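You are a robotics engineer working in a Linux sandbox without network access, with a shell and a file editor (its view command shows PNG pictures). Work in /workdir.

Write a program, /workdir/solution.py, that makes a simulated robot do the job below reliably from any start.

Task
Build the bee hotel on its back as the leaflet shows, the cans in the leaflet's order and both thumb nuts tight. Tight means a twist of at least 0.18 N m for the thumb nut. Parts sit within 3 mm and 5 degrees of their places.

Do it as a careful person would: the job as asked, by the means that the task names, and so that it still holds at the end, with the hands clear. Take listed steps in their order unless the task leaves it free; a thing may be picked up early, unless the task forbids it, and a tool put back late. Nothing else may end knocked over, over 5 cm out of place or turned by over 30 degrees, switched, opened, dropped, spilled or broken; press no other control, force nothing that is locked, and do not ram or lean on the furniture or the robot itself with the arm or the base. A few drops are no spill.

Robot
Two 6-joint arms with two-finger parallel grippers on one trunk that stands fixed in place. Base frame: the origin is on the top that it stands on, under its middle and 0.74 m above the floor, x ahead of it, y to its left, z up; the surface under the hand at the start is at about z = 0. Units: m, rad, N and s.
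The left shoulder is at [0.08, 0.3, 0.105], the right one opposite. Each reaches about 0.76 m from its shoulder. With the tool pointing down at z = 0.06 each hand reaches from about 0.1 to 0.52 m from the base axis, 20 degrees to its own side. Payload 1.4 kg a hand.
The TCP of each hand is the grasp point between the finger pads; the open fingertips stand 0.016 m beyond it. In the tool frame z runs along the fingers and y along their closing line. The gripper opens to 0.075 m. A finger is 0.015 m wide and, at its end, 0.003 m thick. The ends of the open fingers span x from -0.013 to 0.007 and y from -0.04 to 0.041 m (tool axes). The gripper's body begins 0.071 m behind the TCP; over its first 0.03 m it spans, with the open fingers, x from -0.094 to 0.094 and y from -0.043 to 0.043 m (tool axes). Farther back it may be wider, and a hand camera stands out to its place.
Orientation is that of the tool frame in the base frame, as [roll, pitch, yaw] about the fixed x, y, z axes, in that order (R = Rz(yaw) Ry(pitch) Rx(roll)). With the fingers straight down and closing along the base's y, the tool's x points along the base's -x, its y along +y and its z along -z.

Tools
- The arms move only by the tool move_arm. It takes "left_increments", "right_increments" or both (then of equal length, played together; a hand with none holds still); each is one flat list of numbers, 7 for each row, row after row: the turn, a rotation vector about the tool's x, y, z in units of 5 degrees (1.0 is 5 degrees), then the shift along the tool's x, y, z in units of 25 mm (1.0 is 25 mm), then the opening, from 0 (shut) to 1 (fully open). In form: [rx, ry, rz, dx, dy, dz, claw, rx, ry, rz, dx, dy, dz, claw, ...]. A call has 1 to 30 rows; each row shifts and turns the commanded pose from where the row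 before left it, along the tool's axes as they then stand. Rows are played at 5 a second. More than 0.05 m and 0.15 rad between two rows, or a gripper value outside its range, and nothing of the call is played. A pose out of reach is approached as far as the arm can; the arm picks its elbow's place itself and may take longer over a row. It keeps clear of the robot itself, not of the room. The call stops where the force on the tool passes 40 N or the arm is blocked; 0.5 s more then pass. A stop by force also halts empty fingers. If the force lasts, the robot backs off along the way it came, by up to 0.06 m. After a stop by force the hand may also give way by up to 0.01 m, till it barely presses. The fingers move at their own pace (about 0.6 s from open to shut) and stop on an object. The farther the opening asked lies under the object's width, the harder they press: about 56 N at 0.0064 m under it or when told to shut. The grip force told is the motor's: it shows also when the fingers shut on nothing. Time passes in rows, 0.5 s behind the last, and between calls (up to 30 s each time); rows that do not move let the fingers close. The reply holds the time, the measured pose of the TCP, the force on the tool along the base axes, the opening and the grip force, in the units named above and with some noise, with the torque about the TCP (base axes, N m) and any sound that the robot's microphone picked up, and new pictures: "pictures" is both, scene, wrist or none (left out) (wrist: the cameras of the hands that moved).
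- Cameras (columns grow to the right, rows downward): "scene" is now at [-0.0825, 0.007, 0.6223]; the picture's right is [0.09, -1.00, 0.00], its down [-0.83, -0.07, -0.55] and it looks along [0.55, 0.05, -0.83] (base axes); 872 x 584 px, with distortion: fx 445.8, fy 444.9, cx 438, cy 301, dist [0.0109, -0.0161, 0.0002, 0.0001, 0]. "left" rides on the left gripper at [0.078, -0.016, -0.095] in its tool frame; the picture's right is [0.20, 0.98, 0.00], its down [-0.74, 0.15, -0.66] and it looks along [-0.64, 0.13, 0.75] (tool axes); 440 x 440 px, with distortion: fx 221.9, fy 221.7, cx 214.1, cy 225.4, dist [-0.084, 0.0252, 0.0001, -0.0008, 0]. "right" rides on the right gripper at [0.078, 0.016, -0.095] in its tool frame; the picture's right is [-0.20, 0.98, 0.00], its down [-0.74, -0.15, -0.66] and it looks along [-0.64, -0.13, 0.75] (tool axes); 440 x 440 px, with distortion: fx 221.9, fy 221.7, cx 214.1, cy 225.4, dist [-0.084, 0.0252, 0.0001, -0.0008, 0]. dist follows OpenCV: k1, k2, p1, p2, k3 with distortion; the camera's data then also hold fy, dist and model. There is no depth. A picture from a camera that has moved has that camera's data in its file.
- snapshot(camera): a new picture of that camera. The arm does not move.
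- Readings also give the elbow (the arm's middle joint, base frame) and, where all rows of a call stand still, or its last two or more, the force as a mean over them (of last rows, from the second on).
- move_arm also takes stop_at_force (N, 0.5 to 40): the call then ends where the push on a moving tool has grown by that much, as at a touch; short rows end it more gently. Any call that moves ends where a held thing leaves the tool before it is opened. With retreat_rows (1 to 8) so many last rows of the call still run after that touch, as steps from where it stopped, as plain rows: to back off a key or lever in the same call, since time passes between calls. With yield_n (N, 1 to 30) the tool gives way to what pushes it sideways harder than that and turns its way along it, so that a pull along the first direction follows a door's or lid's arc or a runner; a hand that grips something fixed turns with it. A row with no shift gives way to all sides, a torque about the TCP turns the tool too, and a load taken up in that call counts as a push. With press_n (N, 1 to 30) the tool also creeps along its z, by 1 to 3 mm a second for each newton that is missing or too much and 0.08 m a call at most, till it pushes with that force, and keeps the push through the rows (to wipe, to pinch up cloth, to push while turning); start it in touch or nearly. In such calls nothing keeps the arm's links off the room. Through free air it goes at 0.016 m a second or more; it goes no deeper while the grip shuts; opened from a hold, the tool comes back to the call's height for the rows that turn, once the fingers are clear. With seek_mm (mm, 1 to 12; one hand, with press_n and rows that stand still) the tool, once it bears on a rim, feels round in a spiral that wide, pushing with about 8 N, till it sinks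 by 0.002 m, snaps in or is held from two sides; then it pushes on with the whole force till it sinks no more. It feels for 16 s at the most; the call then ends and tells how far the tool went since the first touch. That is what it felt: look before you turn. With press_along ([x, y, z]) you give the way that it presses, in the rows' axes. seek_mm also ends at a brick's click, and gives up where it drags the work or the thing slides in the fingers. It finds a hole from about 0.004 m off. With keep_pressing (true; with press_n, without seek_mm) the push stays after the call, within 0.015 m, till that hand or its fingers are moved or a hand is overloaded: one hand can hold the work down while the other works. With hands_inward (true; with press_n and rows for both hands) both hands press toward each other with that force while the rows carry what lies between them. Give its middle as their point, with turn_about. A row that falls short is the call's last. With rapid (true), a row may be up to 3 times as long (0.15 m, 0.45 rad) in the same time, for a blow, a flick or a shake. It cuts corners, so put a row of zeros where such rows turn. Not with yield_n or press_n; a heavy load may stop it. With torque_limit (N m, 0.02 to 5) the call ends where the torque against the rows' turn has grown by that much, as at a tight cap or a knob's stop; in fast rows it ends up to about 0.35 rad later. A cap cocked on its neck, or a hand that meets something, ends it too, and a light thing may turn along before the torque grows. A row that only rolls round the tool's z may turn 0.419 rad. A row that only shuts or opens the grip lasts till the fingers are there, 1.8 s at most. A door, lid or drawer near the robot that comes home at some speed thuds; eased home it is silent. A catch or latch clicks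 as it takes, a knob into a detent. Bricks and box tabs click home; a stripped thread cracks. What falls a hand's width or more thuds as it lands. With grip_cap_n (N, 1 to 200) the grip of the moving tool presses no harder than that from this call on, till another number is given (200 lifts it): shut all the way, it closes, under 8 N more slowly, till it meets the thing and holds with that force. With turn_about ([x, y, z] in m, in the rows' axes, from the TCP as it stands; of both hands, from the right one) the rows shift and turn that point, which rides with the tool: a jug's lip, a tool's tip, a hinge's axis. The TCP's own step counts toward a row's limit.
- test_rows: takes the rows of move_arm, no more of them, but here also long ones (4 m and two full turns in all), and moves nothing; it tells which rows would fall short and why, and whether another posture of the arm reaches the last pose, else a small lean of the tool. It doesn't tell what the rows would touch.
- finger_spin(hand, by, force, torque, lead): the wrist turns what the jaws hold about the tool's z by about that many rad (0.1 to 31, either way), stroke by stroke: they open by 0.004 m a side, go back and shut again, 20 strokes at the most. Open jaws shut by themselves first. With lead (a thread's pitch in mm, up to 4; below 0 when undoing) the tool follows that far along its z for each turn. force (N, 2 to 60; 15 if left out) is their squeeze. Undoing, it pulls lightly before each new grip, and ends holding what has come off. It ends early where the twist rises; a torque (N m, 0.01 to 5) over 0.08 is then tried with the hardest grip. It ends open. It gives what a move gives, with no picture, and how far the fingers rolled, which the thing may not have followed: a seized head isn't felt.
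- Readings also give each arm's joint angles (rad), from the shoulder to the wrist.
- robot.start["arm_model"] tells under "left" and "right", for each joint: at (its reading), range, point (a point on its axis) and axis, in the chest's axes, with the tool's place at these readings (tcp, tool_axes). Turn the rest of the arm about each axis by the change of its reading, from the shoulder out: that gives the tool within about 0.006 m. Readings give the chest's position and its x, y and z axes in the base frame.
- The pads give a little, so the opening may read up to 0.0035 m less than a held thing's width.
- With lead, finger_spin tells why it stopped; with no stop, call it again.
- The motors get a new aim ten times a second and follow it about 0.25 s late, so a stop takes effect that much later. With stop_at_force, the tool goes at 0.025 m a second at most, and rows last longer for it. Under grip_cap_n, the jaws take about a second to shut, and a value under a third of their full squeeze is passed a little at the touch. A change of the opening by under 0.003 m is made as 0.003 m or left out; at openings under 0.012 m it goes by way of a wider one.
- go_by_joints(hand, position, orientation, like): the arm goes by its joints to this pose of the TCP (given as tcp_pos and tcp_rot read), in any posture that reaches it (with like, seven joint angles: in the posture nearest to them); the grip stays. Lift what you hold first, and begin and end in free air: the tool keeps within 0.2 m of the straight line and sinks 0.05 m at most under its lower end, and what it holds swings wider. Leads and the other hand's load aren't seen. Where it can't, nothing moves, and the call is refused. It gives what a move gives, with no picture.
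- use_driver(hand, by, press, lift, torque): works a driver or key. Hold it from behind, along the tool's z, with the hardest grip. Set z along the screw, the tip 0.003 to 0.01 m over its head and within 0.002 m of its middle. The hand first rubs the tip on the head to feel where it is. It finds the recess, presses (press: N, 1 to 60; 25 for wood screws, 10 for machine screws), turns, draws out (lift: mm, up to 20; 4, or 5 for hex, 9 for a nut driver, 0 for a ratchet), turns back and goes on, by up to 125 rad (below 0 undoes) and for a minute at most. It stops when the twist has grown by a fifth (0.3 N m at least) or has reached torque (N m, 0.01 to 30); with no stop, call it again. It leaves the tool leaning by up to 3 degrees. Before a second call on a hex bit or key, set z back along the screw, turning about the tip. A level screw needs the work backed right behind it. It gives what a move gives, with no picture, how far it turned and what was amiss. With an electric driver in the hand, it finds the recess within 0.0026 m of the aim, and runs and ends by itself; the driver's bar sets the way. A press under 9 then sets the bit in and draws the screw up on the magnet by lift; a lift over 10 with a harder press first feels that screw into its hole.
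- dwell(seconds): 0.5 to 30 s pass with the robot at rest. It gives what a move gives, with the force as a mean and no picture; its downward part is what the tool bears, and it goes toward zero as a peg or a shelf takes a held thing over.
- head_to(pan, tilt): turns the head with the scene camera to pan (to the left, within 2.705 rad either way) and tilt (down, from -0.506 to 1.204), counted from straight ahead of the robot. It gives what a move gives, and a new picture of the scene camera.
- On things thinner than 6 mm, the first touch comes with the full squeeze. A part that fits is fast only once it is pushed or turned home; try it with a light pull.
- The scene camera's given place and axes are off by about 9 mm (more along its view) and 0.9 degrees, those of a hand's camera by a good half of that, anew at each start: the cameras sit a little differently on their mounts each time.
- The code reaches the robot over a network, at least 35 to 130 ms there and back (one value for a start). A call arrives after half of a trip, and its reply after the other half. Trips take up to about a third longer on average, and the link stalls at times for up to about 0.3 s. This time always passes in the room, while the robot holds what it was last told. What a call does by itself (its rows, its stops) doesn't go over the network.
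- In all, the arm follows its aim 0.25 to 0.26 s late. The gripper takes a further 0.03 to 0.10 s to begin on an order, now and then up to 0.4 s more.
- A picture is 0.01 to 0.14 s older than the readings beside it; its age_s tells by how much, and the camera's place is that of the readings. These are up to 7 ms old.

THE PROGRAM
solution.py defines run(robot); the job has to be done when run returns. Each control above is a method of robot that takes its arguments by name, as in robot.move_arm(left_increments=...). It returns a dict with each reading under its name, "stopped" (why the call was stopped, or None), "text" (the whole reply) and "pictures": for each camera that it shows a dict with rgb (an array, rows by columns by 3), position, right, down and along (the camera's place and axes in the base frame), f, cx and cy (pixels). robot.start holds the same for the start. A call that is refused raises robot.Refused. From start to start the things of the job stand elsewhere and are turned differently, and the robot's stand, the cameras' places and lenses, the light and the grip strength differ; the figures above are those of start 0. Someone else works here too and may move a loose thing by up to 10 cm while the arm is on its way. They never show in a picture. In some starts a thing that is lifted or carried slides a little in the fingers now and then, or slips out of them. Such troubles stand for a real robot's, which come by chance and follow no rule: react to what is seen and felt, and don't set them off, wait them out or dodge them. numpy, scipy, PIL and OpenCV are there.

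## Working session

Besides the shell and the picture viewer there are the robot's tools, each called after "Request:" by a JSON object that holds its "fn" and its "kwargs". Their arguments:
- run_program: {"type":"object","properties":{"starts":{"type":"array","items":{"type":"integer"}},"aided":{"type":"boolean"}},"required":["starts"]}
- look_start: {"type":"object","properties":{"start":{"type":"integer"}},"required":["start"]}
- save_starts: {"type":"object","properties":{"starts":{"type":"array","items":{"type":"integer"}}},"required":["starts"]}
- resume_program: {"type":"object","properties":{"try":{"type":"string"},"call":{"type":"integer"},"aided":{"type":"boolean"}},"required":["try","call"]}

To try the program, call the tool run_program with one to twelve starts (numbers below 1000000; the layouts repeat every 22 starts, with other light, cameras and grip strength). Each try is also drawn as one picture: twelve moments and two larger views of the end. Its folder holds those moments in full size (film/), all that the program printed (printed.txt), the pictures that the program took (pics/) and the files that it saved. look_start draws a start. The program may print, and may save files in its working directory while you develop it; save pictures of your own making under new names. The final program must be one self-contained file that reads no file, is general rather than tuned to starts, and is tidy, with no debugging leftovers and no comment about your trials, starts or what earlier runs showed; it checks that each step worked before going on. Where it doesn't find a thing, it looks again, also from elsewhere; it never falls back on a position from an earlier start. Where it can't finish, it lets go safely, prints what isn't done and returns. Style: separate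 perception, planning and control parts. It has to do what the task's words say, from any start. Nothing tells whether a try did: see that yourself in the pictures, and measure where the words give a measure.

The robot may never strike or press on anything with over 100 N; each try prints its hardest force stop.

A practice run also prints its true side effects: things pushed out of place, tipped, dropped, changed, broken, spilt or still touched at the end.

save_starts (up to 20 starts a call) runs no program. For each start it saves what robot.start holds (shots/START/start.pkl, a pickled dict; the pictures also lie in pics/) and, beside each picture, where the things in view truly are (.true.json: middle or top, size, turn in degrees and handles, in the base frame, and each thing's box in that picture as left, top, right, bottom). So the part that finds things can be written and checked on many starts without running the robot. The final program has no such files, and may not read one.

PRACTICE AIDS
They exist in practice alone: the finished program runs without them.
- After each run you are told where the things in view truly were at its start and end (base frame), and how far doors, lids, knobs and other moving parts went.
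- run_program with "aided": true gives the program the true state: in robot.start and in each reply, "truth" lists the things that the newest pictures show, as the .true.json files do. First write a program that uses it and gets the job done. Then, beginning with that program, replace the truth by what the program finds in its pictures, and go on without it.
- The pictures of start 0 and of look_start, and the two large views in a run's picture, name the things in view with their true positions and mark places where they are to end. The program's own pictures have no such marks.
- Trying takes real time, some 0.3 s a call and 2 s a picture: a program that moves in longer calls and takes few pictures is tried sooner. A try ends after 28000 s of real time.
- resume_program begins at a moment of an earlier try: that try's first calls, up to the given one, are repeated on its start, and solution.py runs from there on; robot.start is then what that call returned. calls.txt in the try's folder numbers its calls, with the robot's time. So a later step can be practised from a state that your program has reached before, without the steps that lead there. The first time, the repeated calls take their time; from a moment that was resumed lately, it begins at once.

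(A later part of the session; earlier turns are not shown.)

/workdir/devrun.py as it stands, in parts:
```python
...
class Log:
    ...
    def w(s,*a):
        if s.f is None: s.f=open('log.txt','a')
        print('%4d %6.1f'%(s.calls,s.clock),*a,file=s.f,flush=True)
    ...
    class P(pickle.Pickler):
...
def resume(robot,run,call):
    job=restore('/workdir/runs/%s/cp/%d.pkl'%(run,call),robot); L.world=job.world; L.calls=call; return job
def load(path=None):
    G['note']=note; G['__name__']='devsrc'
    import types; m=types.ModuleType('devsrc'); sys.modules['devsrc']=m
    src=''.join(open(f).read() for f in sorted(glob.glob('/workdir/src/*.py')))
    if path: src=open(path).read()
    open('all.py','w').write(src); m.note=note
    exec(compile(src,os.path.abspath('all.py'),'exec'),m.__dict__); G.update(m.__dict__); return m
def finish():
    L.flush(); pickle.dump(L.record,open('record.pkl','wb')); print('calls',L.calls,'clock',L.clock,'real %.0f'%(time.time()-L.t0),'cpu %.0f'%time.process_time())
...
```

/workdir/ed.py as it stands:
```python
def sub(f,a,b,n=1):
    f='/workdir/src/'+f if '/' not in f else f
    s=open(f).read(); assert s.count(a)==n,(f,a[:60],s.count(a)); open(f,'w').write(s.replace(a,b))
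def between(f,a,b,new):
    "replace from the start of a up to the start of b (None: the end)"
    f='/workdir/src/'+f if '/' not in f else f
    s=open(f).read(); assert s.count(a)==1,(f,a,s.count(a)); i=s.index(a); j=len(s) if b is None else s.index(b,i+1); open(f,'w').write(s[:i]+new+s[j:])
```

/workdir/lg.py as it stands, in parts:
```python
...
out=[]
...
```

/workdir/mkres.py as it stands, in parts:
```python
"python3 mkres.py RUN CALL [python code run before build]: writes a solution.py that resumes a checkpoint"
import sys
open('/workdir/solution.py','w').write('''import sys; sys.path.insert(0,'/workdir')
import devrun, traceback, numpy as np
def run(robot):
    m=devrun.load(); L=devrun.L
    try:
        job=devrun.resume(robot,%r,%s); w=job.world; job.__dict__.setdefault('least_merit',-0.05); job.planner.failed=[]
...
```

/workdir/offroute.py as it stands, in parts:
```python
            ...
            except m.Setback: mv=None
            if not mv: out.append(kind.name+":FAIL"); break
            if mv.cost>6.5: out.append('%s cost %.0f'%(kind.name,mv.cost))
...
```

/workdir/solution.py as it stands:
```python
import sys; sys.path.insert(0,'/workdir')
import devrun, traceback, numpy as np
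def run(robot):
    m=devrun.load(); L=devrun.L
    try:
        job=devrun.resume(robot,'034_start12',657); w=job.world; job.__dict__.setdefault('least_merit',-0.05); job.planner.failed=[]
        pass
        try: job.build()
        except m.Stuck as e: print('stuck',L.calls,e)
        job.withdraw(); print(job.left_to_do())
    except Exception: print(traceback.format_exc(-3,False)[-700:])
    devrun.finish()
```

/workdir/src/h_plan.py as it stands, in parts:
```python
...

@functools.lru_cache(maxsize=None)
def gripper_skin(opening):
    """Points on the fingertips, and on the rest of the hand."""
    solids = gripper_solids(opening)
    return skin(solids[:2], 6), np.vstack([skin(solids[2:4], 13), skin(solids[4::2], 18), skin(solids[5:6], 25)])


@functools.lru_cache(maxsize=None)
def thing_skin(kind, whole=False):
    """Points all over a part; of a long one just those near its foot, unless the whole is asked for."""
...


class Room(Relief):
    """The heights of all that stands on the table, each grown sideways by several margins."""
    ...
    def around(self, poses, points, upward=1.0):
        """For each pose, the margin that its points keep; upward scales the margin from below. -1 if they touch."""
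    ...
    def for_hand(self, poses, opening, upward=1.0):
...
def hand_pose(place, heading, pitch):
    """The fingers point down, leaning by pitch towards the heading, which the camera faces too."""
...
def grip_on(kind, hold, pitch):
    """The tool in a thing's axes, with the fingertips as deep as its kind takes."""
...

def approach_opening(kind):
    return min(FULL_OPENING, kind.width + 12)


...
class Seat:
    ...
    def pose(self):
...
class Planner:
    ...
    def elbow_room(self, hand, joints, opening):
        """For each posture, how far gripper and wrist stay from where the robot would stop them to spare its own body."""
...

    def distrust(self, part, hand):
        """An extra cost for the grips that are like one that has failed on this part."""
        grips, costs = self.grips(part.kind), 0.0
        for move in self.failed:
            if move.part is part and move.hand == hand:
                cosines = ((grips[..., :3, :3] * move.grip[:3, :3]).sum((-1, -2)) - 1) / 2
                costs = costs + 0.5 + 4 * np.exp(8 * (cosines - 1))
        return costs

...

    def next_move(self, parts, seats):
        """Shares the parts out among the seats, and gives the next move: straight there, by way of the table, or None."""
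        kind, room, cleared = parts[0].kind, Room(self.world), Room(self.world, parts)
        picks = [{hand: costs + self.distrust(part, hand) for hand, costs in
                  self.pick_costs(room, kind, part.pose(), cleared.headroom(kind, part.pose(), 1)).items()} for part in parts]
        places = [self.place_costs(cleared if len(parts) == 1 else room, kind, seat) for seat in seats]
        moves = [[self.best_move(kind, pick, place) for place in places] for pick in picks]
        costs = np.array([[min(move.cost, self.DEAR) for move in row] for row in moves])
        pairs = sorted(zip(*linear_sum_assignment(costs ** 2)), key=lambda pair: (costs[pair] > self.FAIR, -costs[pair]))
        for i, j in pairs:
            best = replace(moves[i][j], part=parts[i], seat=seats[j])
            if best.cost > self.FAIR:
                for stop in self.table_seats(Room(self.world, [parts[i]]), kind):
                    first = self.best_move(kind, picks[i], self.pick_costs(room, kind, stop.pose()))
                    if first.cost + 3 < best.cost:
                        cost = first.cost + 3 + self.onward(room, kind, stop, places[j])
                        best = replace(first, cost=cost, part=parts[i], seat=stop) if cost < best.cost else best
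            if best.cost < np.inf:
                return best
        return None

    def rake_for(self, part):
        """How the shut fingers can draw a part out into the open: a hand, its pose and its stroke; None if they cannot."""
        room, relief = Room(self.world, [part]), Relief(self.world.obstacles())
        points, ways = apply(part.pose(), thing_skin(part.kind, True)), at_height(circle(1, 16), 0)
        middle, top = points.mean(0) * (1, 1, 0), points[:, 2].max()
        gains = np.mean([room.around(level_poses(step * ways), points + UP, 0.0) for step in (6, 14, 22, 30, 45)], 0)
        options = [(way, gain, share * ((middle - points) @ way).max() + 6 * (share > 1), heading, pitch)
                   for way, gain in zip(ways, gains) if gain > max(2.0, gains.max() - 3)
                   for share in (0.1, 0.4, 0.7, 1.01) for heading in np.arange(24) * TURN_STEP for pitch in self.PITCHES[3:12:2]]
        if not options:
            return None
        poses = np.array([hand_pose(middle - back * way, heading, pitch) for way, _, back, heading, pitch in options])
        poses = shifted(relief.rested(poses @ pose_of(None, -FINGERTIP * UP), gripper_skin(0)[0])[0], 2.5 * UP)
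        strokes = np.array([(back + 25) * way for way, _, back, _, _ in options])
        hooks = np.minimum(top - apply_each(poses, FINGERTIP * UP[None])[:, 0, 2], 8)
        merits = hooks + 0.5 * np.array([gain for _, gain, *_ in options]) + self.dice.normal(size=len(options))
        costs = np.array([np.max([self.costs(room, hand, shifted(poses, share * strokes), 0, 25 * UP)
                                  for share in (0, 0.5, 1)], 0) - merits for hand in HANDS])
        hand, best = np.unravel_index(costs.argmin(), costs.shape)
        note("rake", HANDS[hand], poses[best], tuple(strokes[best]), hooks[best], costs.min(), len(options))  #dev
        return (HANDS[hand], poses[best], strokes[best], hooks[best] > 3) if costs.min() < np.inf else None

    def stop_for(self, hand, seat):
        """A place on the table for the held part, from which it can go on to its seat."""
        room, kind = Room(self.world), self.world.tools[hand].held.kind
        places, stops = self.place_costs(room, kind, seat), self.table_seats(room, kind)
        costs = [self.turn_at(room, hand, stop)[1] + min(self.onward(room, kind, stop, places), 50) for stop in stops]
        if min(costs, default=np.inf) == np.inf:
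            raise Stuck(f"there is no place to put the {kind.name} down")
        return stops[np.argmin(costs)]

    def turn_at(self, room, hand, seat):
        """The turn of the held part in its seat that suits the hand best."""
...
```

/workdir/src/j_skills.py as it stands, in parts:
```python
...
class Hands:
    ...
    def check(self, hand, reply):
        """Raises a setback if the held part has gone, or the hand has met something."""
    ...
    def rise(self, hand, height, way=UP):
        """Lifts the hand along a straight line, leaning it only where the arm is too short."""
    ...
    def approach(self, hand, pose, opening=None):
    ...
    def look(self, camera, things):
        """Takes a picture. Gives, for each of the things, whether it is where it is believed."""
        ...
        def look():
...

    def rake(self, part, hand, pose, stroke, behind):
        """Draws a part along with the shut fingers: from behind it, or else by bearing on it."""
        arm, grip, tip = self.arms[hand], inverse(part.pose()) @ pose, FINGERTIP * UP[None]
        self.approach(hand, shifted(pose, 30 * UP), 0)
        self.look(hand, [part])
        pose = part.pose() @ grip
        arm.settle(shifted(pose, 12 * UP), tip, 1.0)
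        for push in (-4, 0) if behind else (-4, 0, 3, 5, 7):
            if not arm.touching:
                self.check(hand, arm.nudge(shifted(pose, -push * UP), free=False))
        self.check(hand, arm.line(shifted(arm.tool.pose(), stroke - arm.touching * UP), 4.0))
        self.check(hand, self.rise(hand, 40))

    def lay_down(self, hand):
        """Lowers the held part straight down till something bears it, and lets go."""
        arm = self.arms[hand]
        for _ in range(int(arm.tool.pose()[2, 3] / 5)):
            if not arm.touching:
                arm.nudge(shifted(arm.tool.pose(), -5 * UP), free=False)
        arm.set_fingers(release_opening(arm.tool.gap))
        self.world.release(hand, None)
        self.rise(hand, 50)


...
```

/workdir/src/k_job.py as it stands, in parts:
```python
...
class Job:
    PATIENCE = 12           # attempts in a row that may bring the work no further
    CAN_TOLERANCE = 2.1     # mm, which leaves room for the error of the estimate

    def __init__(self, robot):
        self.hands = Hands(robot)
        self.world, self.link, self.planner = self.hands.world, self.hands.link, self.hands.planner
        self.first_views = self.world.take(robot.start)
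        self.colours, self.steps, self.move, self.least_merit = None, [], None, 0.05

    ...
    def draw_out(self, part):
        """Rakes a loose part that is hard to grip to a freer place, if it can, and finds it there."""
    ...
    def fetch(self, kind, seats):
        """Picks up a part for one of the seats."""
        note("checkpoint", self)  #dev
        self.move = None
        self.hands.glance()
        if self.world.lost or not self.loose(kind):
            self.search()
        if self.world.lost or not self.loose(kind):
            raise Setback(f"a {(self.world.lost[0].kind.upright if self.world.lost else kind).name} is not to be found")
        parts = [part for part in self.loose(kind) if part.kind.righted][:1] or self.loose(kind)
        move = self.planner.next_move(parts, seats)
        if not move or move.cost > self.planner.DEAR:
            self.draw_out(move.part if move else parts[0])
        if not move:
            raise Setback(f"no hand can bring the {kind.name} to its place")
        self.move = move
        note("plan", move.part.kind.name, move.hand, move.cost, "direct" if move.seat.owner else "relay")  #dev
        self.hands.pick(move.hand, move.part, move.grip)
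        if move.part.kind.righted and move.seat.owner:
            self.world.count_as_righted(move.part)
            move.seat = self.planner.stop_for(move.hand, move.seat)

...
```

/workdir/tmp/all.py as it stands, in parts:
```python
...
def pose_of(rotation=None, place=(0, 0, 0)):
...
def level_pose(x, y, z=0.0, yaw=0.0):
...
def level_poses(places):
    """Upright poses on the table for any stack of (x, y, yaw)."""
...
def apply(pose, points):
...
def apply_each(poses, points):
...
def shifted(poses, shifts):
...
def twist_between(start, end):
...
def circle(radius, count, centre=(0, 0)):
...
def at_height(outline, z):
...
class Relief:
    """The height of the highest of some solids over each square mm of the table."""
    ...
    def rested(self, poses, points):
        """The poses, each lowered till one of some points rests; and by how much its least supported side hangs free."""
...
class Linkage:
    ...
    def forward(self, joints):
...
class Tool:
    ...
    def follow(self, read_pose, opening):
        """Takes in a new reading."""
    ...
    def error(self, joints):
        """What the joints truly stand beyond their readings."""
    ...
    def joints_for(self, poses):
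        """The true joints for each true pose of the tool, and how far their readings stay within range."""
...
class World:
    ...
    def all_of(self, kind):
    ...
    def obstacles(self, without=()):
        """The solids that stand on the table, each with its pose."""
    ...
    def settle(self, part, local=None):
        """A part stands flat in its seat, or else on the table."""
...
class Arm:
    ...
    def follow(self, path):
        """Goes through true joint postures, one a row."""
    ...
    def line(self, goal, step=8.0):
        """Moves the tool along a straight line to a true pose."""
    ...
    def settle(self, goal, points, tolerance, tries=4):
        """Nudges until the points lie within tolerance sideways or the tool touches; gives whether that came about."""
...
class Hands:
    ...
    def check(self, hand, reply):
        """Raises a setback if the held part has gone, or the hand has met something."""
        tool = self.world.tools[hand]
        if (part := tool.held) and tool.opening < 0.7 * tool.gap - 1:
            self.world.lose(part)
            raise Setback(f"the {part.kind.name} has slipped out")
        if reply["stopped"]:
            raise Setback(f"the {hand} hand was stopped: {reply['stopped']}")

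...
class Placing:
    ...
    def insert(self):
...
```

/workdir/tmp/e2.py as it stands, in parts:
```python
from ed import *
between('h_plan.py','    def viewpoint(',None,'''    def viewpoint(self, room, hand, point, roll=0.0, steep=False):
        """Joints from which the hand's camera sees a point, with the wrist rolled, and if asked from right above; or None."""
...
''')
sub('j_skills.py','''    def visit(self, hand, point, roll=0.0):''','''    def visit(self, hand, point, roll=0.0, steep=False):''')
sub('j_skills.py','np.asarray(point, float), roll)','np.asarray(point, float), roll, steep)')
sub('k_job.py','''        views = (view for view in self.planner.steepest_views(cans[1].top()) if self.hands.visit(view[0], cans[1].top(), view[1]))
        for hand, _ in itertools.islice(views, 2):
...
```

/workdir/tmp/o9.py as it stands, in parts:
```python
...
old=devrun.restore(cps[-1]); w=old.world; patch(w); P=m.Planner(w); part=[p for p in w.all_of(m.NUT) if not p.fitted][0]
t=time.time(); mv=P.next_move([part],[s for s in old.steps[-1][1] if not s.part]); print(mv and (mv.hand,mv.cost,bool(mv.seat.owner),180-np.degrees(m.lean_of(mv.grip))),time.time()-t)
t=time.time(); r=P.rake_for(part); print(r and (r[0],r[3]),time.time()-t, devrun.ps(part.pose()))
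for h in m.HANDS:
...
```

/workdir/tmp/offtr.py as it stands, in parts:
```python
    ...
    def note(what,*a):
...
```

View /workdir/tmp/a.png

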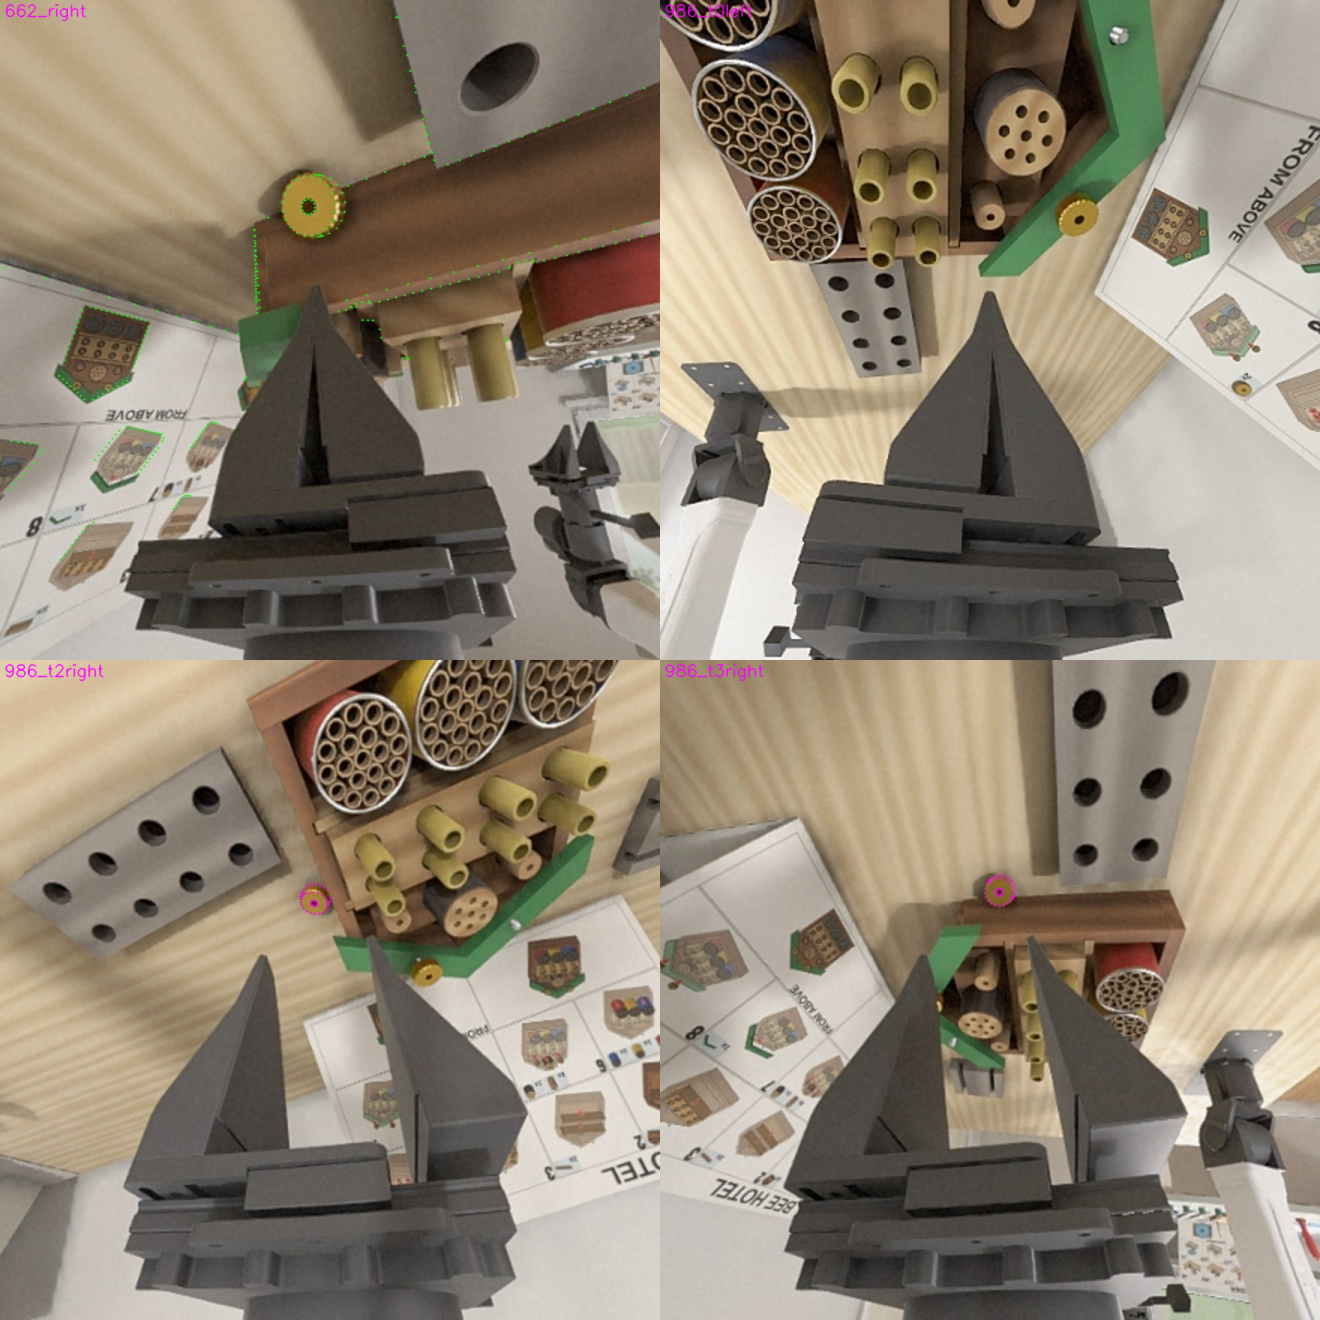

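```bash
cd /workdir && for d in runs/0[2-3]*; do [ -f $d/log.txt ] && ! grep -q "on purpose" $d/log.txt && grep -A400 "slipped out" $d/log.txt | grep -E "slipped out|  trace" | cut -c1-110 | awk -v d=$d '/slipped/{s=$0; getline t; print d, s, "->", substr(t,14,60)}'; done | sed 's/runs\///; s/SETBACK the //; s/has slipped out//' | tr -s ' ' | head -50
```

```text
024_start11 519 581.9 roof -> 
026_start12 133 173.4 block -> ETBACK the block has slipped out
026_start12 293 382.4 cane -> ETBACK the cane has slipped out
026_start4 561 686.6 log -> ETBACK the thumb nut has slipped out
029_start16 342 369.1 blue can -> 
029_start17 562 620.5 roof -> 
029_start21 457 566.6 yellow can -> 
034_start12 634 720.3 thumb nut -> trace 5 side 0.65/0.69 (369.3 -23.1 2.8 y-84.0 l30.1) nut 0
034_start16 751 855.2 thumb nut -> trace 5 nut 0.86/0.80 (200.7 -83.4 -0.1 y0.3 l6.7) nut 0.86
034_start17 506 519.2 yellow can -> trace 3 side 0.93/0.86 (286.6 460.5 -2.0 y0.6 l5.4) side 0.
034_start17 532 568.4 yellow can on its side -> trace 3 side 0.83/0.59 (278.0 411.4 -6.8 y63.3 l1.9) side 0
034_start21 593 716.2 log -> trace 3 side 0.75/0.83 (223.4 -507.7 0.7 y-28.0 l0.4) side 
034_start4 107 152.1 block -> trace 5 block 0.70/0.79 (350.3 373.7 -0.1 y166.2 l0.3) bloc
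034_start4 789 968.4 log -> trace 5 side 0.78/0.79 (212.0 -149.2 -0.1 y-75.5 l1.7) side
```

```bash
cd /workdir && cat > tmp/e3.py <<'E'
from ed import *
sub('h_plan.py','''def approach_opening(kind):''','''@functools.lru_cache(maxsize=None)
def off_centre(kind, offset, shallower):
    """The kind with grips for tight corners, in which the part sits near an edge of the pads."""
    holds = [(x + side * math.cos(heading), y + side * math.sin(heading), heading)
             for x, y, heading in kind.holds for side in (-offset, offset)]
    return replace(kind, holds=tuple(holds), depth=kind.depth - shallower)


def approach_opening(kind):''')
sub('h_plan.py','''    def distrust(self, part, hand):
        """An extra cost for the grips that are like one that has failed on this part."""
        grips, costs = self.grips(part.kind), 0.0
''','''    def distrust(self, part, hand, grips):
        """An extra cost for the grips that are like one that has failed on this part."""
        costs = 0.0
''')
sub('h_plan.py','''    def next_move(self, parts, seats):
        """Shares the parts out among the seats, and gives the next move: straight there, by way of the table, or None."""
        kind, room, cleared = parts[0].kind, Room(self.world), Room(self.world, parts)
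        picks = [{hand: costs + self.distrust(part, hand) for hand, costs in
''','''    def share_out(self, kind, parts, seats):
        """Shares the parts out among the seats, and gives the next move: straight there, or by way of the table."""
        room, cleared = Room(self.world), Room(self.world, parts)
        picks = [{hand: costs + self.distrust(part, hand, self.grips(kind)) for hand, costs in
''')
between('h_plan.py','''            if best.cost < np.inf:
                return best
''','    def stop_for','''            if best.cost < np.inf:
                break
        return best

    def next_move(self, parts, seats):
        """The next move: with the usual grips where they serve. Its cost is infinite if there is none."""
        kind = parts[0].kind
        best = self.share_out(kind, parts, seats)
        for offset, shallower in ((4.5, 0), (8, 0), (4.5, 0.3 * kind.depth)):
            if best.cost > self.DEAR:
                move = self.share_out(off_centre(kind, offset, shallower), parts, seats)
                best = move if move.cost < best.cost else best
        return best

    def rake_for(self, part):
        """A hand and a path by which its shut fingers draw a part out into the open; None if there is none."""
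        room, relief, tips = Room(self.world, [part]), Relief(self.world.obstacles()), gripper_skin(0)[0]
        points, ways = apply(part.pose(), thing_skin(part.kind, True)), at_height(circle(1, 16), 0)
        middle, top = points.mean(0) * (1, 1, 0), points[:, 2].max()
        gains = np.mean([room.around(level_poses(step * ways), points + UP, 0.0) for step in (6, 14, 22, 30, 45)], 0)
        options = [(hand_pose(middle - back * way, heading, pitch), (back + 25) * way, gain)
                   for way, gain in zip(ways, gains) if gain >= gains.max() - 3
                   for back in np.multiply((0.1, 0.4, 0.7, 1.0), ((middle - points) @ way).max() + 6)
                   for heading in np.arange(24) * TURN_STEP for pitch in self.PITCHES[3:12:2]]
        starts, strokes, gains = map(np.array, zip(*options))
        paths = np.array([shifted(starts @ pose_of(None, -FINGERTIP * UP), share * strokes) for share in np.linspace(0, 1, 9)])
        on_part, beside = (np.array([ground.rested(poses, tips)[0][:, 2, 3] for poses in paths]) for ground in (relief, room))
        paths[..., 2, 3] = np.maximum(np.clip(on_part - 4.5, on_part[0] - 10, on_part[0] - 3), beside + 2.5)
        hooks = np.minimum(top - apply_each(paths[0], FINGERTIP * UP[None])[:, 0, 2], 12)
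        merits = hooks + 0.5 * gains + self.dice.normal(size=len(gains))
        costs = np.array([self.costs(room, hand, paths[::2], 0, 25 * UP).max(0) - merits for hand in HANDS])
        hand, best = np.unravel_index(costs.argmin(), costs.shape)
        note("rake", HANDS[hand], paths[0, best], tuple(strokes[best]), tuple(paths[:, best, 2, 3]), costs.min(), len(options))  #dev
        return (HANDS[hand], paths[:, best]) if costs.min() < np.inf else None

''')
between('j_skills.py','    def rake(','    def lay_down','''    def rake(self, part, hand, path):
        """Draws a part along with the shut fingers."""
        arm, before = self.arms[hand], part.pose()[:3, 3]
        self.approach(hand, shifted(path[0], 35 * UP), 0)
        self.look(hand, [part])
        path = shifted(path, part.pose()[:3, 3] - before)
        arm.settle(shifted(path[0], 15 * UP), FINGERTIP * UP[None], 1.0)
        self.check(hand, arm.line(path[0], 4.0))
        self.check(hand, arm.follow(arm.tool.joints_for(path)[0]))
        self.check(hand, self.rise(hand, 40))

''')
sub('k_job.py','''        if not move or move.cost > self.planner.DEAR:
            self.draw_out(move.part if move else parts[0])
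        if not move:
''','''        if move.cost > self.planner.DEAR:
            self.draw_out(move.part)
        if move.cost == np.inf:
''')
E
PYTHONPATH=. python3 tmp/e3.py && sed -i 's/if not mv: out/if mv.cost==np.inf: out/' offroute.py && sed -i '$d' tmp/o9.py && sed -i '$d' tmp/o9.py && sed -i 's/(r\[0\],r\[3\])/r[0]/; s/np.degrees(m.lean_of(mv.grip)))/np.degrees(m.lean_of(mv.grip)),mv.grip[:3,3])/' tmp/o9.py && /usr/bin/time -f %MkB python3 tmp/o9.py 034_start12;  /usr/bin/time -f %MkB python3 tmp/o9.py 035_start12
```

```text
bash: /usr/bin/time: No such file or directory
bash: /usr/bin/time: No such file or directory
```

```bash
cd /workdir && echo 'import resource; print(resource.getrusage(0).ru_maxrss//1000,"MB")' >> tmp/o9.py; python3 tmp/o9.py 034_start12;  python3 tmp/o9.py 035_start12
```

```text
('left', np.float64(inf), True, np.float64(48.0), array([ 9.49,  0.  , 18.23])) 22.591349363327026
rake right (365.8 -23.7 32.0 y-105.0 l145.0) [-10.2 -24.7   0. ] [32.  32.  29.7 26.5 26.5 26.5 26.5 26.5 26.5] -5.8 960
right 0.5873873233795166 (369.4 -23.2 3.3 y-83.1 l31.5)
496 MB
('right', np.float64(13.097642844655326), False, np.float64(18.0), array([ 6.84, -3.95, 21.03])) 16.782554864883423
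rake left (364.6 -20.8 29.2 y45.0 l156.0) [-10.3 -24.9   0. ] [29.2 28.2 27.2 25.2 23.7 23.7 23.7 23.7 23.7] -3.6 960
left 0.5843305587768555 (368.7 -15.8 4.0 y-72.3 l21.4)
194 MB
```

```bash
cd /workdir && python3 mkres.py 034_start12 657 "job.PATIENCE=6"
```

```text
(no output)
```

Request:
{"fn": "resume_program", "kwargs": {"try": "034_start12", "call": 657}}

```text
start 12: the program ran to its end; ended at 1287 s after 151 calls; force stops 0; side effects: none; picture: runs/036_start12/film.png
truly, at the start (base frame, m): bee hotel frame middle [0.349, 0.09, 0.039], turned -90.0 degrees; divider board middle [0.423, 0.355, 0.031], turned -95.0 degrees; divider board middle [0.474, 0.35, 0.031], turned -95.0 degrees; cane block middle [0.335, 0.336, 0.031], turned -84.0 degrees; bamboo cane middle [0.258, -0.059, 0.042], turned -87.0 degrees; bamboo cane middle [0.3, -0.057, 0.042], turned -87.0 degrees; bamboo cane middle [0.261, -0.103, 0.042], turned -87.0 degrees; bamboo cane middle [0.303, -0.101, 0.042], turned -87.0 degrees; bamboo cane middle [0.263, -0.147, 0.042], turned -87.0 degrees; bamboo cane middle [0.305, -0.145, 0.042], turned -87.0 degrees; bamboo cane middle [0.265, -0.191, 0.042], turned -87.0 degrees; bamboo cane middle [0.307, -0.189, 0.042], turned -87.0 degrees; nesting can middle [0.132, 0.046, 0.036], turned -75.0 degrees; nesting can middle [0.361, 0.482, 0.036], turned -21.0 degrees; nesting can middle [0.133, 0.203, 0.036], turned 13.0 degrees; drilled log middle [0.187, -0.14, 0.027], turned 22.0 degrees
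truly, at the end (base frame, m): bee hotel frame middle [0.344, 0.084, 0.039], turned -92.0 degrees; divider board middle [0.356, 0.083, 0.033], turned 88.0 degrees; divider board middle [0.29, 0.086, 0.033], turned 88.0 degrees; cane block middle [0.322, 0.085, 0.041], turned -92.0 degrees; bamboo cane middle [0.336, 0.106, 0.068], turned -62.0 degrees; bamboo cane middle [0.334, 0.065, 0.068], turned -62.0 degrees; bamboo cane middle [0.308, 0.107, 0.068], turned -61.0 degrees; bamboo cane middle [0.31, 0.149, 0.068], turned -62.0 degrees; bamboo cane middle [0.337, 0.148, 0.068], turned -46.0 degrees; bamboo cane middle [0.306, 0.023, 0.068], turned -92.0 degrees; bamboo cane middle [0.307, 0.064, 0.068], turned -48.0 degrees; bamboo cane middle [0.333, 0.022, 0.068], turned -58.0 degrees; nesting can middle [0.259, 0.144, 0.046], turned -154.0 degrees; nesting can middle [0.256, 0.088, 0.046], turned -143.0 degrees; nesting can middle [0.255, 0.032, 0.046], turned -94.0 degrees; drilled log middle [0.391, 0.081, 0.053], turned 109.0 degrees
Trying again: the thumb nut on its side had to be drawn out first.
Trying again: the thumb nut had to be drawn out first.
Trying again: the thumb nut had to be drawn out first.
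Trying again: the thumb nut had to be drawn out first.
Trying again: the thumb nut had to be drawn out first.
stuck 805 the work does not get on
['1 x thumb nut to place', '2 x thumb nut to tighten']
calls 808 clock 1286.7 real 523 cpu 216
```

```bash
cd /workdir && python3 lg.py 036_start12 657 1000 "trace|rake" | grep -vE "^[0-9]+ (route|settle)" | cut -c1-190;  python3 lg.py 036_start12 657 1000 "mv " | grep -E "rake|mv " | grep -A6 rake | sed 's/ d .*F / F /' | cut -c1-60 | tr '\n' ' '
```

```text
658 rake right (368.3 -23.9 31.0 y-90.0 l145.0) [-10.21 -24.65 0. ] [31.04 32.04 29.74 25.54 25.54 25.54 25.54 25.54 25.54] -3.91 960 
680 trace 5 side 0.67/0.70 (369.6 -24.4 2.3 y-84.7 l36.5) side 0.67/0.66 (369.6 -24.1 2.7 y-83.4 l35.0) side 0.59/0.42 (380.0 -9.3 2.4 y-153.7 l34.9) 
680 SETBACK the thumb nut on its side had to be drawn out first 
682 rake right (364.1 -22.8 31.9 y-120.0 l145.0) [-10.23 -24.7 0. ] [31.91 30.74 26.74 26.41 26.41 26.41 26.41 26.41 26.41] -6.23 960 
704 trace 5 nut 0.70/0.77 (369.3 -13.4 5.3 y-57.1 l38.7) nut 0.69/0.75 (368.1 -13.2 7.2 y104.4 l42.6) side 0.67/0.46 (373.0 -21.7 -2.9 y-67.2 l32.4) 
704 SETBACK the thumb nut had to be drawn out first 
706 rake left (364.8 -20.1 30.2 y45.0 l156.0) [ -0. -26.77 0. ] [30.23 28.23 27.07 24.73 24.73 24.73 24.73 24.73 24.73] -5.87 960 
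730 trace 5 nut 0.70/0.77 (370.6 -14.9 4.2 y116.6 l31.2) nut 0.70/0.77 (370.7 -14.8 4.3 y-59.6 l31.7) nut 0.70/0.76 (370.4 -14.6 4.7 y-89.1 l32.8) 
730 SETBACK the thumb nut had to be drawn out first 
732 rake left (366.3 -21.0 28.2 y45.0 l156.0) [ -0. -26.85 0. ] [28.23 27.23 25.07 23.07 22.73 22.73 22.73 22.73 22.73] -7.37 960 
753 trace 5 nut 0.71/0.77 (370.4 -14.8 4.2 y116.3 l30.8) nut 0.71/0.74 (369.9 -15.1 4.1 y-34.6 l29.2) nut 0.70/0.69 (369.8 -14.1 5.5 y-89.6 l36.3) 
753 SETBACK the thumb nut had to be drawn out first 
755 rake left (366.8 -21.1 28.2 y45.0 l156.0) [-10.28 -24.82 0. ] [28.23 27.07 25.23 23.23 22.73 22.73 22.73 22.73 22.73] -7.91 960 
777 trace 5 nut 0.69/0.76 (370.3 -14.6 4.3 y120.1 l32.2) nut 0.69/0.76 (370.4 -14.6 4.3 y116.2 l32.3) nut 0.70/0.75 (370.0 -14.4 4.8 y88.7 l33.2) 
777 SETBACK the thumb nut had to be drawn out first 
779 plan thumb nut right 12.78 relay 
782 pick thumb nut right [True] (369.4 -14.9 4.7 y119.6 l30.4) pitch 6.00 
784 pick thumb nut right [True] (369.3 -14.9 4.6 y119.6 l30.1) pitch 6.00 
787 call move_arm {'right_increments': 2, 'grip_cap_n': 200} {} [-0.3, -1.0, 2.2] [0.03, 0.06, -0.01] 0.0245 
787 width 24.50 
789 held [True] (-4.8 4.8 22.3 y134.3 l174.1) 
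789 place thumb nut (170.0 -100.0 0.0 y0.0 l0.0) clear 0.00 
801 down 1.20 1.20 
805 placed [True] [ 0. 0. -0.04 0.68 -1.34 0.03]
658 rake right (368.3 -23.9 31.0 y-90.0 l145.0) [-10.21 -24. 660 mv r F [0.7, 1.0, 1.1]  662 mv r F [0.0, -0.4, -0.4]  663 mv r F [-0.6, -1.3, -1.6]  664 mv r F [0.4, -0.6, 1.2]  665 mv r F [1.7, 1.7, 0.1]  666 mv r F [1.2, 0.5, -0.9]  -- 682 rake right (364.1 -22.8 31.9 y-120.0 l145.0) [-10.23 -24 685 mv r F [-1.4, -1.4, -0.6]  687 mv r F [0.0, 1.1, 0.8]  688 mv r F [-0.7, -1.5, 3.1]  689 mv r F [0.8, 0.3, -0.4]  690 mv r F [-0.7, -0.5, -0.7]  691 mv r F [0.0, 0.5, -1.3]  -- 706 rake left (364.8 -20.1 30.2 y45.0 l156.0) [ -0. -26.77 0 709 mv l F [-1.0, 1.8, 0.1]  711 mv l F [0.0, -0.2, 0.4]  712 mv l F [-0.4, 0.9, -0.9]  713 mv l F [0.9, -2.0, 1.4]  714 mv l F [-0.6, 1.0, 0.9]  715 mv l F [0.8, -2.1, 3.5]  -- 732 rake left (366.3 -21.0 28.2 y45.0 l156.0) [ -0. -26.85 0 735 mv l F [-1.2, 1.5, -0.4]  737 mv l F [1.3, -1.3, -0.6]  738 mv l F [0.5, -3.9, 5.2]  739 mv l F [-1.5, 2.4, -0.4]  740 mv l F [-1.5, 2.4, -0.1]  741 mv l F [1.0, -2.0, 0.7]  -- 755 rake left (366.8 -21.1 28.2 y45.0 l156.0) [-10.28 -24.82 758 mv l F [-0.7, 1.1, 0.1]  760 mv l F [1.4, -2.4, 1.7]  761 mv l F [1.6, -2.7, 0.7]  762 mv l F [0.1, -2.0, 3.0]  763 mv l F [-1.5, 3.1, -0.1]  764 mv l F [-0.2, 1.3, 0.9]  
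```

```bash
cd /workdir && sed -i 's/PATIENCE = 12 /PATIENCE = 16 /' src/k_job.py && python3 mkres.py 034_start21 780 "job.PATIENCE=6"
```

```text
(no output)
```

Request:
{"fn": "resume_program", "kwargs": {"try": "034_start21", "call": 780}}

```text
start 21: the program ran to its end; ended at 1368 s after 225 calls; force stops 1, the hardest at 40 N; side effects: none; picture: runs/037_start21/film.png
truly, at the start (base frame, m): bee hotel frame middle [0.378, -0.104, 0.039], turned -95.0 degrees; divider board middle [0.442, 0.124, 0.031], turned -90.0 degrees; divider board middle [0.494, 0.124, 0.031], turned -90.0 degrees; cane block middle [0.353, 0.139, 0.031], turned -97.0 degrees; bamboo cane middle [0.286, -0.326, 0.042], turned -78.0 degrees; bamboo cane middle [0.327, -0.317, 0.042], turned -78.0 degrees; bamboo cane middle [0.295, -0.369, 0.042], turned -78.0 degrees; bamboo cane middle [0.337, -0.36, 0.042], turned -78.0 degrees; bamboo cane middle [0.305, -0.412, 0.042], turned -78.0 degrees; bamboo cane middle [0.346, -0.403, 0.042], turned -78.0 degrees; bamboo cane middle [0.314, -0.455, 0.042], turned -78.0 degrees; bamboo cane middle [0.355, -0.446, 0.042], turned -78.0 degrees; nesting can middle [0.202, 0.1, 0.036], turned -164.0 degrees; nesting can middle [0.264, 0.259, 0.036], turned -7.0 degrees; nesting can middle [0.453, 0.332, 0.036], turned -65.0 degrees; drilled log middle [0.138, -0.476, 0.027], turned -133.0 degrees
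truly, at the end (base frame, m): bee hotel frame middle [0.378, -0.105, 0.039], turned -95.0 degrees; divider board middle [0.324, -0.099, 0.033], turned -95.0 degrees; cane block middle [0.357, -0.103, 0.041], turned -95.0 degrees; bamboo cane middle [0.368, -0.125, 0.068], turned -51.0 degrees; bamboo cane middle [0.375, -0.042, 0.068], turned -35.0 degrees; bamboo cane middle [0.372, -0.084, 0.068], turned -20.0 degrees; bamboo cane middle [0.365, -0.167, 0.068], turned -34.0 degrees; bamboo cane middle [0.341, -0.123, 0.068], turned -35.0 degrees; bamboo cane middle [0.349, -0.039, 0.068], turned -35.0 degrees; bamboo cane middle [0.346, -0.081, 0.068], turned -20.0 degrees; bamboo cane middle [0.338, -0.165, 0.068], turned -50.0 degrees; nesting can middle [0.298, -0.042, 0.046], turned 176.0 degrees; nesting can middle [0.292, -0.095, 0.046], turned -72.0 degrees; nesting can middle [0.287, -0.152, 0.046], turned -116.0 degrees; drilled log middle [0.424, -0.109, 0.053], turned -116.0 degrees; drilled cork middle [0.418, -0.054, 0.049], turned 63.0 degrees
Trying again: a thumb nut is not to be found.
Trying again: the fingers do not get down beside the thumb nut.
Trying again: the fingers do not get down beside the thumb nut.
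Trying again: the fingers do not get down beside the thumb nut.
Trying again: the fingers do not get down beside the thumb nut.
Trying again: the fingers have missed the thumb nut.
stuck 985 the work does not get on
['1 x thumb nut to place', '2 x thumb nut to tighten']
calls 987 clock 1367.6 real 1062 cpu 125
```

```bash
cd /workdir && python3 lg.py 037_start21 780 1000 "mv |rake" | awk '/plan thumb/{p=1} p' | grep -vE "^[0-9]+ (route)" | cut -c1-200 | head -48; grep "sightings.*@11" runs/037_start21/log.txt | cut -c1-100
```

```text
930 plan thumb nut right 21.41 relay 
932 mv r d [34.12 34.05 7.72 1.04 2.99 -5. ] err [ 0.28 0.02 -0.39 -0.02 -0.16 0.27] bias [ 0. -0.13 0.07 -0.14 0.01 0. ] F [0.5, 0.5, 2.1] 
933 pick thumb nut right [True] (112.0 -359.3 0.0 y-0.0 l0.0) pitch 42.00 
934 mv r d [-0.54 -0.34 5.54 -5.92 0.23 -0.02] err [-0.11 0.39 -0.25 0.17 0.12 -0.12] bias [-0.01 -0.06 0.04 -0.12 0.02 -0.01] F [1.3, -1.0, -0.8] 
934 settle 0.61 -0.13 
935 pick thumb nut right [True] (112.1 -359.2 0.0 y-0.0 l0.0) pitch 42.00 
936 call move_arm {'right_increments': 3} {'right hand out of reach, approached as far as the arm can': "row 1 (row 1: the arm would meet the robot's body; short by 0.006 m a 
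936 mv r d [-0.34 0.63 3.52 -3.66 0.26 -0.31] err [-0.29 0.6 3.14 -3.41 0.1 -0.29] bias [-0.01 -0.06 0.04 -0.12 0.02 -0.01] F [1.1, 0.1, 0.4] 
936 refused it found no way there; nothing moved 
937 call move_arm {'right_increments': 1} {'right hand out of reach, approached as far as the arm can': "row 1 (row 1: the arm would meet the robot's body; short by 0.023 m a 
937 mv r d [-0.39 0.71 4.3 -4.68 0.18 -0.36] err [-0.39 0.71 4.3 -4.68 0.18 -0.36] bias [-0.07 0.24 0.7 -0.7 0.03 -0.05] F [0.7, 0.2, 0.1] 
937 settle 13.25 15.50 
937 refused it found no way there; nothing moved 
938 call move_arm {'right_increments': 1} {'right hand out of reach, approached as far as the arm can': "row 1 (row 1: the arm would meet the robot's body; short by 0.027 m a 
938 mv r d [-0.39 0.71 4.3 -4.68 0.18 -0.36] err [-0.41 0.72 4.29 -4.68 0.19 -0.37] bias [-0.13 0.53 0.7 -0.7 0.04 -0.1 ] F [0.1, -1.0, -0.4] 
938 settle 13.18 15.49 
938 refused it found no way there; nothing moved 
939 call move_arm {'right_increments': 1} {'right hand out of reach, approached as far as the arm can': "row 1 (row 1: the arm would meet the robot's body; short by 0.028 m a 
939 mv r d [-0.41 0.72 4.29 -4.68 0.19 -0.37] err [-0.41 0.72 4.29 -4.68 0.19 -0.37] bias [-0.2 0.7 0.7 -0.7 0.06 -0.15] F [0.3, 0.3, -0.6] 
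939 settle 13.18 15.49 
939 SETBACK the fingers do not get down beside the thumb nut 
940 mv r d [ 0.18 -5.05 -3.25 8.31 -0.15 0.06] err [ 0.47 -0.06 -1.02 1.37 -0.14 0.07] bias [-0.2 0.7 0.7 -0.7 0.06 -0.15] F [-0.1, -0.4, -0.2] 
941 plan thumb nut right 25.93 relay 
942 mv r d [ 0.93 5.75 -4.43 -0.77 -0.55 0.27] err [ 0.71 0.15 -1.29 1.12 -0.36 0.37] bias [-0.2 0.7 0.7 -0.7 0.06 -0.15] F [-1.7, 0.8, 0.3] 
943 pick thumb nut right [True] (112.0 -359.2 0.0 y-0.0 l0.0) pitch 42.00 
943 refused it found no way there; nothing moved 
944 call move_arm {'right_increments': 1} {'right hand out of reach, approached as far as the arm can': "row 1 (row 1: the arm would meet the robot's body; short by 0.005 m a 
944 mv r d [ 0.31 -0.24 4.77 -4.53 -0.05 0.01] err [ 0.36 -0.25 -0.1 -0.17 -0.16 0.02] bias [-0.14 0.64 0.66 -0.68 0.04 -0.14] F [0.5, -0.9, 0.1] 
944 settle 1.39 0.42 
945 pick thumb nut right [True] (112.1 -359.3 0.0 y-0.0 l0.0) pitch 42.00 
946 call move_arm {'right_increments': 3} {'right hand out of reach, approached as far as the arm can': "row 1 (row 1: the arm would meet the robot's body; short by 0.011 m a 
946 mv r d [-0.15 0.01 3.57 -4.07 0.28 -0.2 ] err [-0.15 0.03 3.54 -4.06 0.29 -0.2 ] bias [-0.14 0.64 0.66 -0.68 0.04 -0.14] F [1.5, -1.0, -0.7] 
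946 refused it found no way there; nothing moved 
947 call move_arm {'right_increments': 1} {'right hand out of reach, approached as far as the arm can': "row 1 (row 1: the arm would meet the robot's body; short by 0.028 m a 
947 mv r d [-0.33 0.14 4.7 -5.33 0.35 -0.27] err [-0.34 0.18 4.49 -5.33 0.41 -0.29] bias [-0.17 0.63 0.7 -0.7 0.11 -0.16] F [0.4, 0.8, -0.6] 
947 settle 11.91 17.01 
947 refused it found no way there; nothing moved 
948 call move_arm {'right_increments': 1} {'right hand out of reach, approached as far as the arm can': "row 1 (row 1: the arm would meet the robot's body; short by 0.028 m a 
948 mv r d [-0.34 0.18 4.5 -5.33 0.4 -0.29] err [-0.34 0.18 4.5 -5.33 0.4 -0.29] bias [-0.2 0.61 0.7 -0.7 0.17 -0.17] F [1.1, -0.5, -0.6] 
948 settle 11.91 17.01 
948 refused it found no way there; nothing moved 
949 call move_arm {'right_increments': 1} {'right hand out of reach, approached as far as the arm can': "row 1 (row 1: the arm would meet the robot's body; short by 0.028 m a 
949 mv r d [-0.34 0.18 4.5 -5.33 0.4 -0.29] err [-0.32 0.19 4.48 -5.32 0.39 -0.28] bias [-0.22 0.59 0.7 -0.7 0.22 -0.19] F [0.6, -0.2, -0.7] 
949 settle 11.81 17.00 
949 SETBACK the fingers do not get down beside the thumb nut 
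950 mv r d [ 0.18 -5.09 -3.19 8.28 -0.13 0.12] err [ 0.17 0.19 -0.8 1.48 -0.2 0.14] bias [-0.22 0.59 0.7 -0.7 0.22 -0.19] F [0.1, -0.3, -1.1] 
951 plan thumb nut right 27.53 relay 
952 mv r d [-9.95 -0.38 -1.74 -3.83 -3.5 3.82] err [ 0.27 0.23 -0.91 1.05 -0.41 0.82] bias [-0.22 0.59 0.7 -0.7 0.22 -0.19] F [-0.8, 1.2, -0.5] 
 829 1059.0    sightings right thumb nut 0.47/0.61@113,-359
 851 1102.3    sightings right thumb nut 0.55/0.37@113,-360
 854 1107.6    sightings right thumb nut 0.86/0.46@111,-358 0.57/0.46@111,-358 0.52/0.50@112,-358
 904 1180.9    sightings right thumb nut 0.44/0.60@113,-359
 926 1224.0    sightings right thumb nut 0.55/0.42@112,-360
 929 1229.3    sightings right thumb nut 0.86/0.55@112,-358 0.58/0.55@112,-358 0.56/0.53@112,-358
```

```bash
cd /workdir && cat > solution.py <<'E'
import sys; sys.path.insert(0,'/workdir')
import devrun, traceback, numpy as np, pickle, itertools, re
def run(robot):
    m=devrun.load(); L=devrun.L
    try:
        job=devrun.resume(robot,'037_start21',929); w=job.world; P=job.planner; H=job.hands; h='right'; arm=H.arms[h]; tool=w.tools[h]
        part=[p for p in w.all_of(m.NUT) if not p.fitted][0]; room=m.Room(w)
        H.approach(h,m.hand_pose((170,-385,90),np.radians(150),np.radians(20))) if 0 else None
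        c=[]
        for p,hd,off,op in itertools.product(range(-60,49,12),range(0,360,15),(-8,0,8),(32,)):
            g=m.grip_on(m.NUT,(off*np.cos(np.radians(hd)),off*np.sin(np.radians(hd)),np.radians(hd)),np.radians(p)); c.append((p,hd,off,op,m.level_pose(*part.pose()[:2,3])@g))
        poses=np.array([x[4] for x in c]); j,sp=tool.joints_for(poses); tips,body=room.for_hand(poses,32,0.); el=P.elbow_room(h,j,32)
        ok=np.flatnonzero((sp>.01)&(tips>=0)&(el>-30)); print(len(ok)); out=[]
        H.approach(h,m.hand_pose((200,-380,70),np.radians(-30),np.radians(-30)),32)
        for i in ok:
            cmd=tool.linkage.forward(j[i]-tool.error(j[i])); rows=[]; here=arm.command
            for pose in (m.shifted(cmd,(50,-25,40)),m.shifted(cmd,(15,-8,12)),cmd):
                s=m.twist_between(here,pose); rows+=[*(s[:3]/np.radians(5)),*(s[3:]/25),32/75]; here=pose
            try: r=robot.test_rows(right_increments=[float(x) for x in rows]); t=r['text']
            except robot.Refused as e: t='REF'+str(e)
            out.append((c[i][:4],cmd,j[i]-tool.error(j[i]),tips[i],body[i],el[i],t))
        pickle.dump(out,open('/workdir/tmp/guard21.pkl','wb')); print(out[0][-1]); print(out[len(out)//2][-1])
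    except Exception: print(traceback.format_exc(-3,False)[-700:])
    devrun.finish()
E
ls runs/037_start21/cp; python3 lg.py 037_start21 950 1000 | grep -E "plan|pick|SETB|stopped|width" | cut -c1-220
```

```text
780.pkl
855.pkl
940.pkl
950.pkl
963.pkl
974.pkl
951 plan thumb nut right 27.53 relay 
953 pick thumb nut right [True] (112.1 -359.3 0.0 y-0.0 l0.0) pitch 36.00 
958 pick thumb nut right [True] (112.1 -359.3 0.0 y-0.0 l0.0) pitch 36.00 
962 SETBACK the fingers do not get down beside the thumb nut 
964 plan thumb nut right 27.54 relay 
966 pick thumb nut right [True] (112.1 -359.3 0.1 y-0.0 l0.0) pitch 36.00 
969 pick thumb nut right [True] (112.1 -359.3 0.1 y-0.0 l0.0) pitch 36.00 
973 SETBACK the fingers do not get down beside the thumb nut 
975 plan thumb nut right 31.54 direct 
977 pick thumb nut right [True] (112.1 -359.1 0.1 y-0.0 l0.0) pitch 42.00 
980 pick thumb nut right [True] (112.1 -359.1 0.1 y-0.0 l0.0) pitch 42.00 
983 call move_arm {'right_increments': 2, 'grip_cap_n': 200} {'stopped': 'stopped in row 1 (right hand): the force on the tool passed its limit at 40 N (the readings are from 
983 width 0.00 
984 SETBACK the fingers have missed the thumb nut 
```

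Request:
{"fn": "resume_program", "kwargs": {"try": "037_start21", "call": 929}}

```text
start 21: the program ran to its end; ended at 1229 s after 0 calls; force stops 0; side effects: none; picture: runs/038_start21/film.png
truly, at the start (base frame, m): bee hotel frame middle [0.378, -0.104, 0.039], turned -95.0 degrees; divider board middle [0.442, 0.124, 0.031], turned -90.0 degrees; divider board middle [0.494, 0.124, 0.031], turned -90.0 degrees; cane block middle [0.353, 0.139, 0.031], turned -97.0 degrees; bamboo cane middle [0.286, -0.326, 0.042], turned -78.0 degrees; bamboo cane middle [0.327, -0.317, 0.042], turned -78.0 degrees; bamboo cane middle [0.295, -0.369, 0.042], turned -78.0 degrees; bamboo cane middle [0.337, -0.36, 0.042], turned -78.0 degrees; bamboo cane middle [0.305, -0.412, 0.042], turned -78.0 degrees; bamboo cane middle [0.346, -0.403, 0.042], turned -78.0 degrees; bamboo cane middle [0.314, -0.455, 0.042], turned -78.0 degrees; bamboo cane middle [0.355, -0.446, 0.042], turned -78.0 degrees; nesting can middle [0.202, 0.1, 0.036], turned -164.0 degrees; nesting can middle [0.264, 0.259, 0.036], turned -7.0 degrees; nesting can middle [0.453, 0.332, 0.036], turned -65.0 degrees; drilled log middle [0.138, -0.476, 0.027], turned -133.0 degrees
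truly, at the end (base frame, m): bee hotel frame middle [0.378, -0.105, 0.039], turned -95.0 degrees; divider board middle [0.324, -0.099, 0.033], turned -95.0 degrees; cane block middle [0.357, -0.103, 0.041], turned -95.0 degrees; bamboo cane middle [0.368, -0.125, 0.068], turned -51.0 degrees; bamboo cane middle [0.375, -0.042, 0.068], turned -35.0 degrees; bamboo cane middle [0.372, -0.084, 0.068], turned -20.0 degrees; bamboo cane middle [0.365, -0.167, 0.068], turned -34.0 degrees; bamboo cane middle [0.341, -0.123, 0.068], turned -35.0 degrees; bamboo cane middle [0.349, -0.039, 0.068], turned -35.0 degrees; bamboo cane middle [0.346, -0.081, 0.068], turned -20.0 degrees; bamboo cane middle [0.338, -0.165, 0.068], turned -50.0 degrees; nesting can middle [0.298, -0.042, 0.046], turned 176.0 degrees; nesting can middle [0.292, -0.095, 0.046], turned -72.0 degrees; nesting can middle [0.287, -0.152, 0.046], turned -116.0 degrees; drilled log middle [0.424, -0.109, 0.053], turned -116.0 degrees; drilled cork middle [0.418, -0.054, 0.049], turned 63.0 degrees
Traceback (most recent call last):
  File "solution.py", line 6, in run
    job=devrun.resume(robot,'037_start21',929); w=job.world; P=job.planner; H=job.hands; h='right'; arm=H.arms[h]; tool=w.tools[h]
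  File "/workdir/devrun.py", line 78, in resume
    job=restore('/workdir/runs/%s/cp/%d.pkl'%(run,call),robot); L.world=job.world; L.calls=call; return job
  File "/workdir/devrun.py", line 74, in restore
    return U(open(name,'rb')).load()
             ~~~~^^^^^^^^^^^
FileNotFoundError: [Errno 2] No such file or directory: '/workdir/runs/037_start21/cp/929.pkl'

calls 0 clock 0 real 131 cpu 1
```

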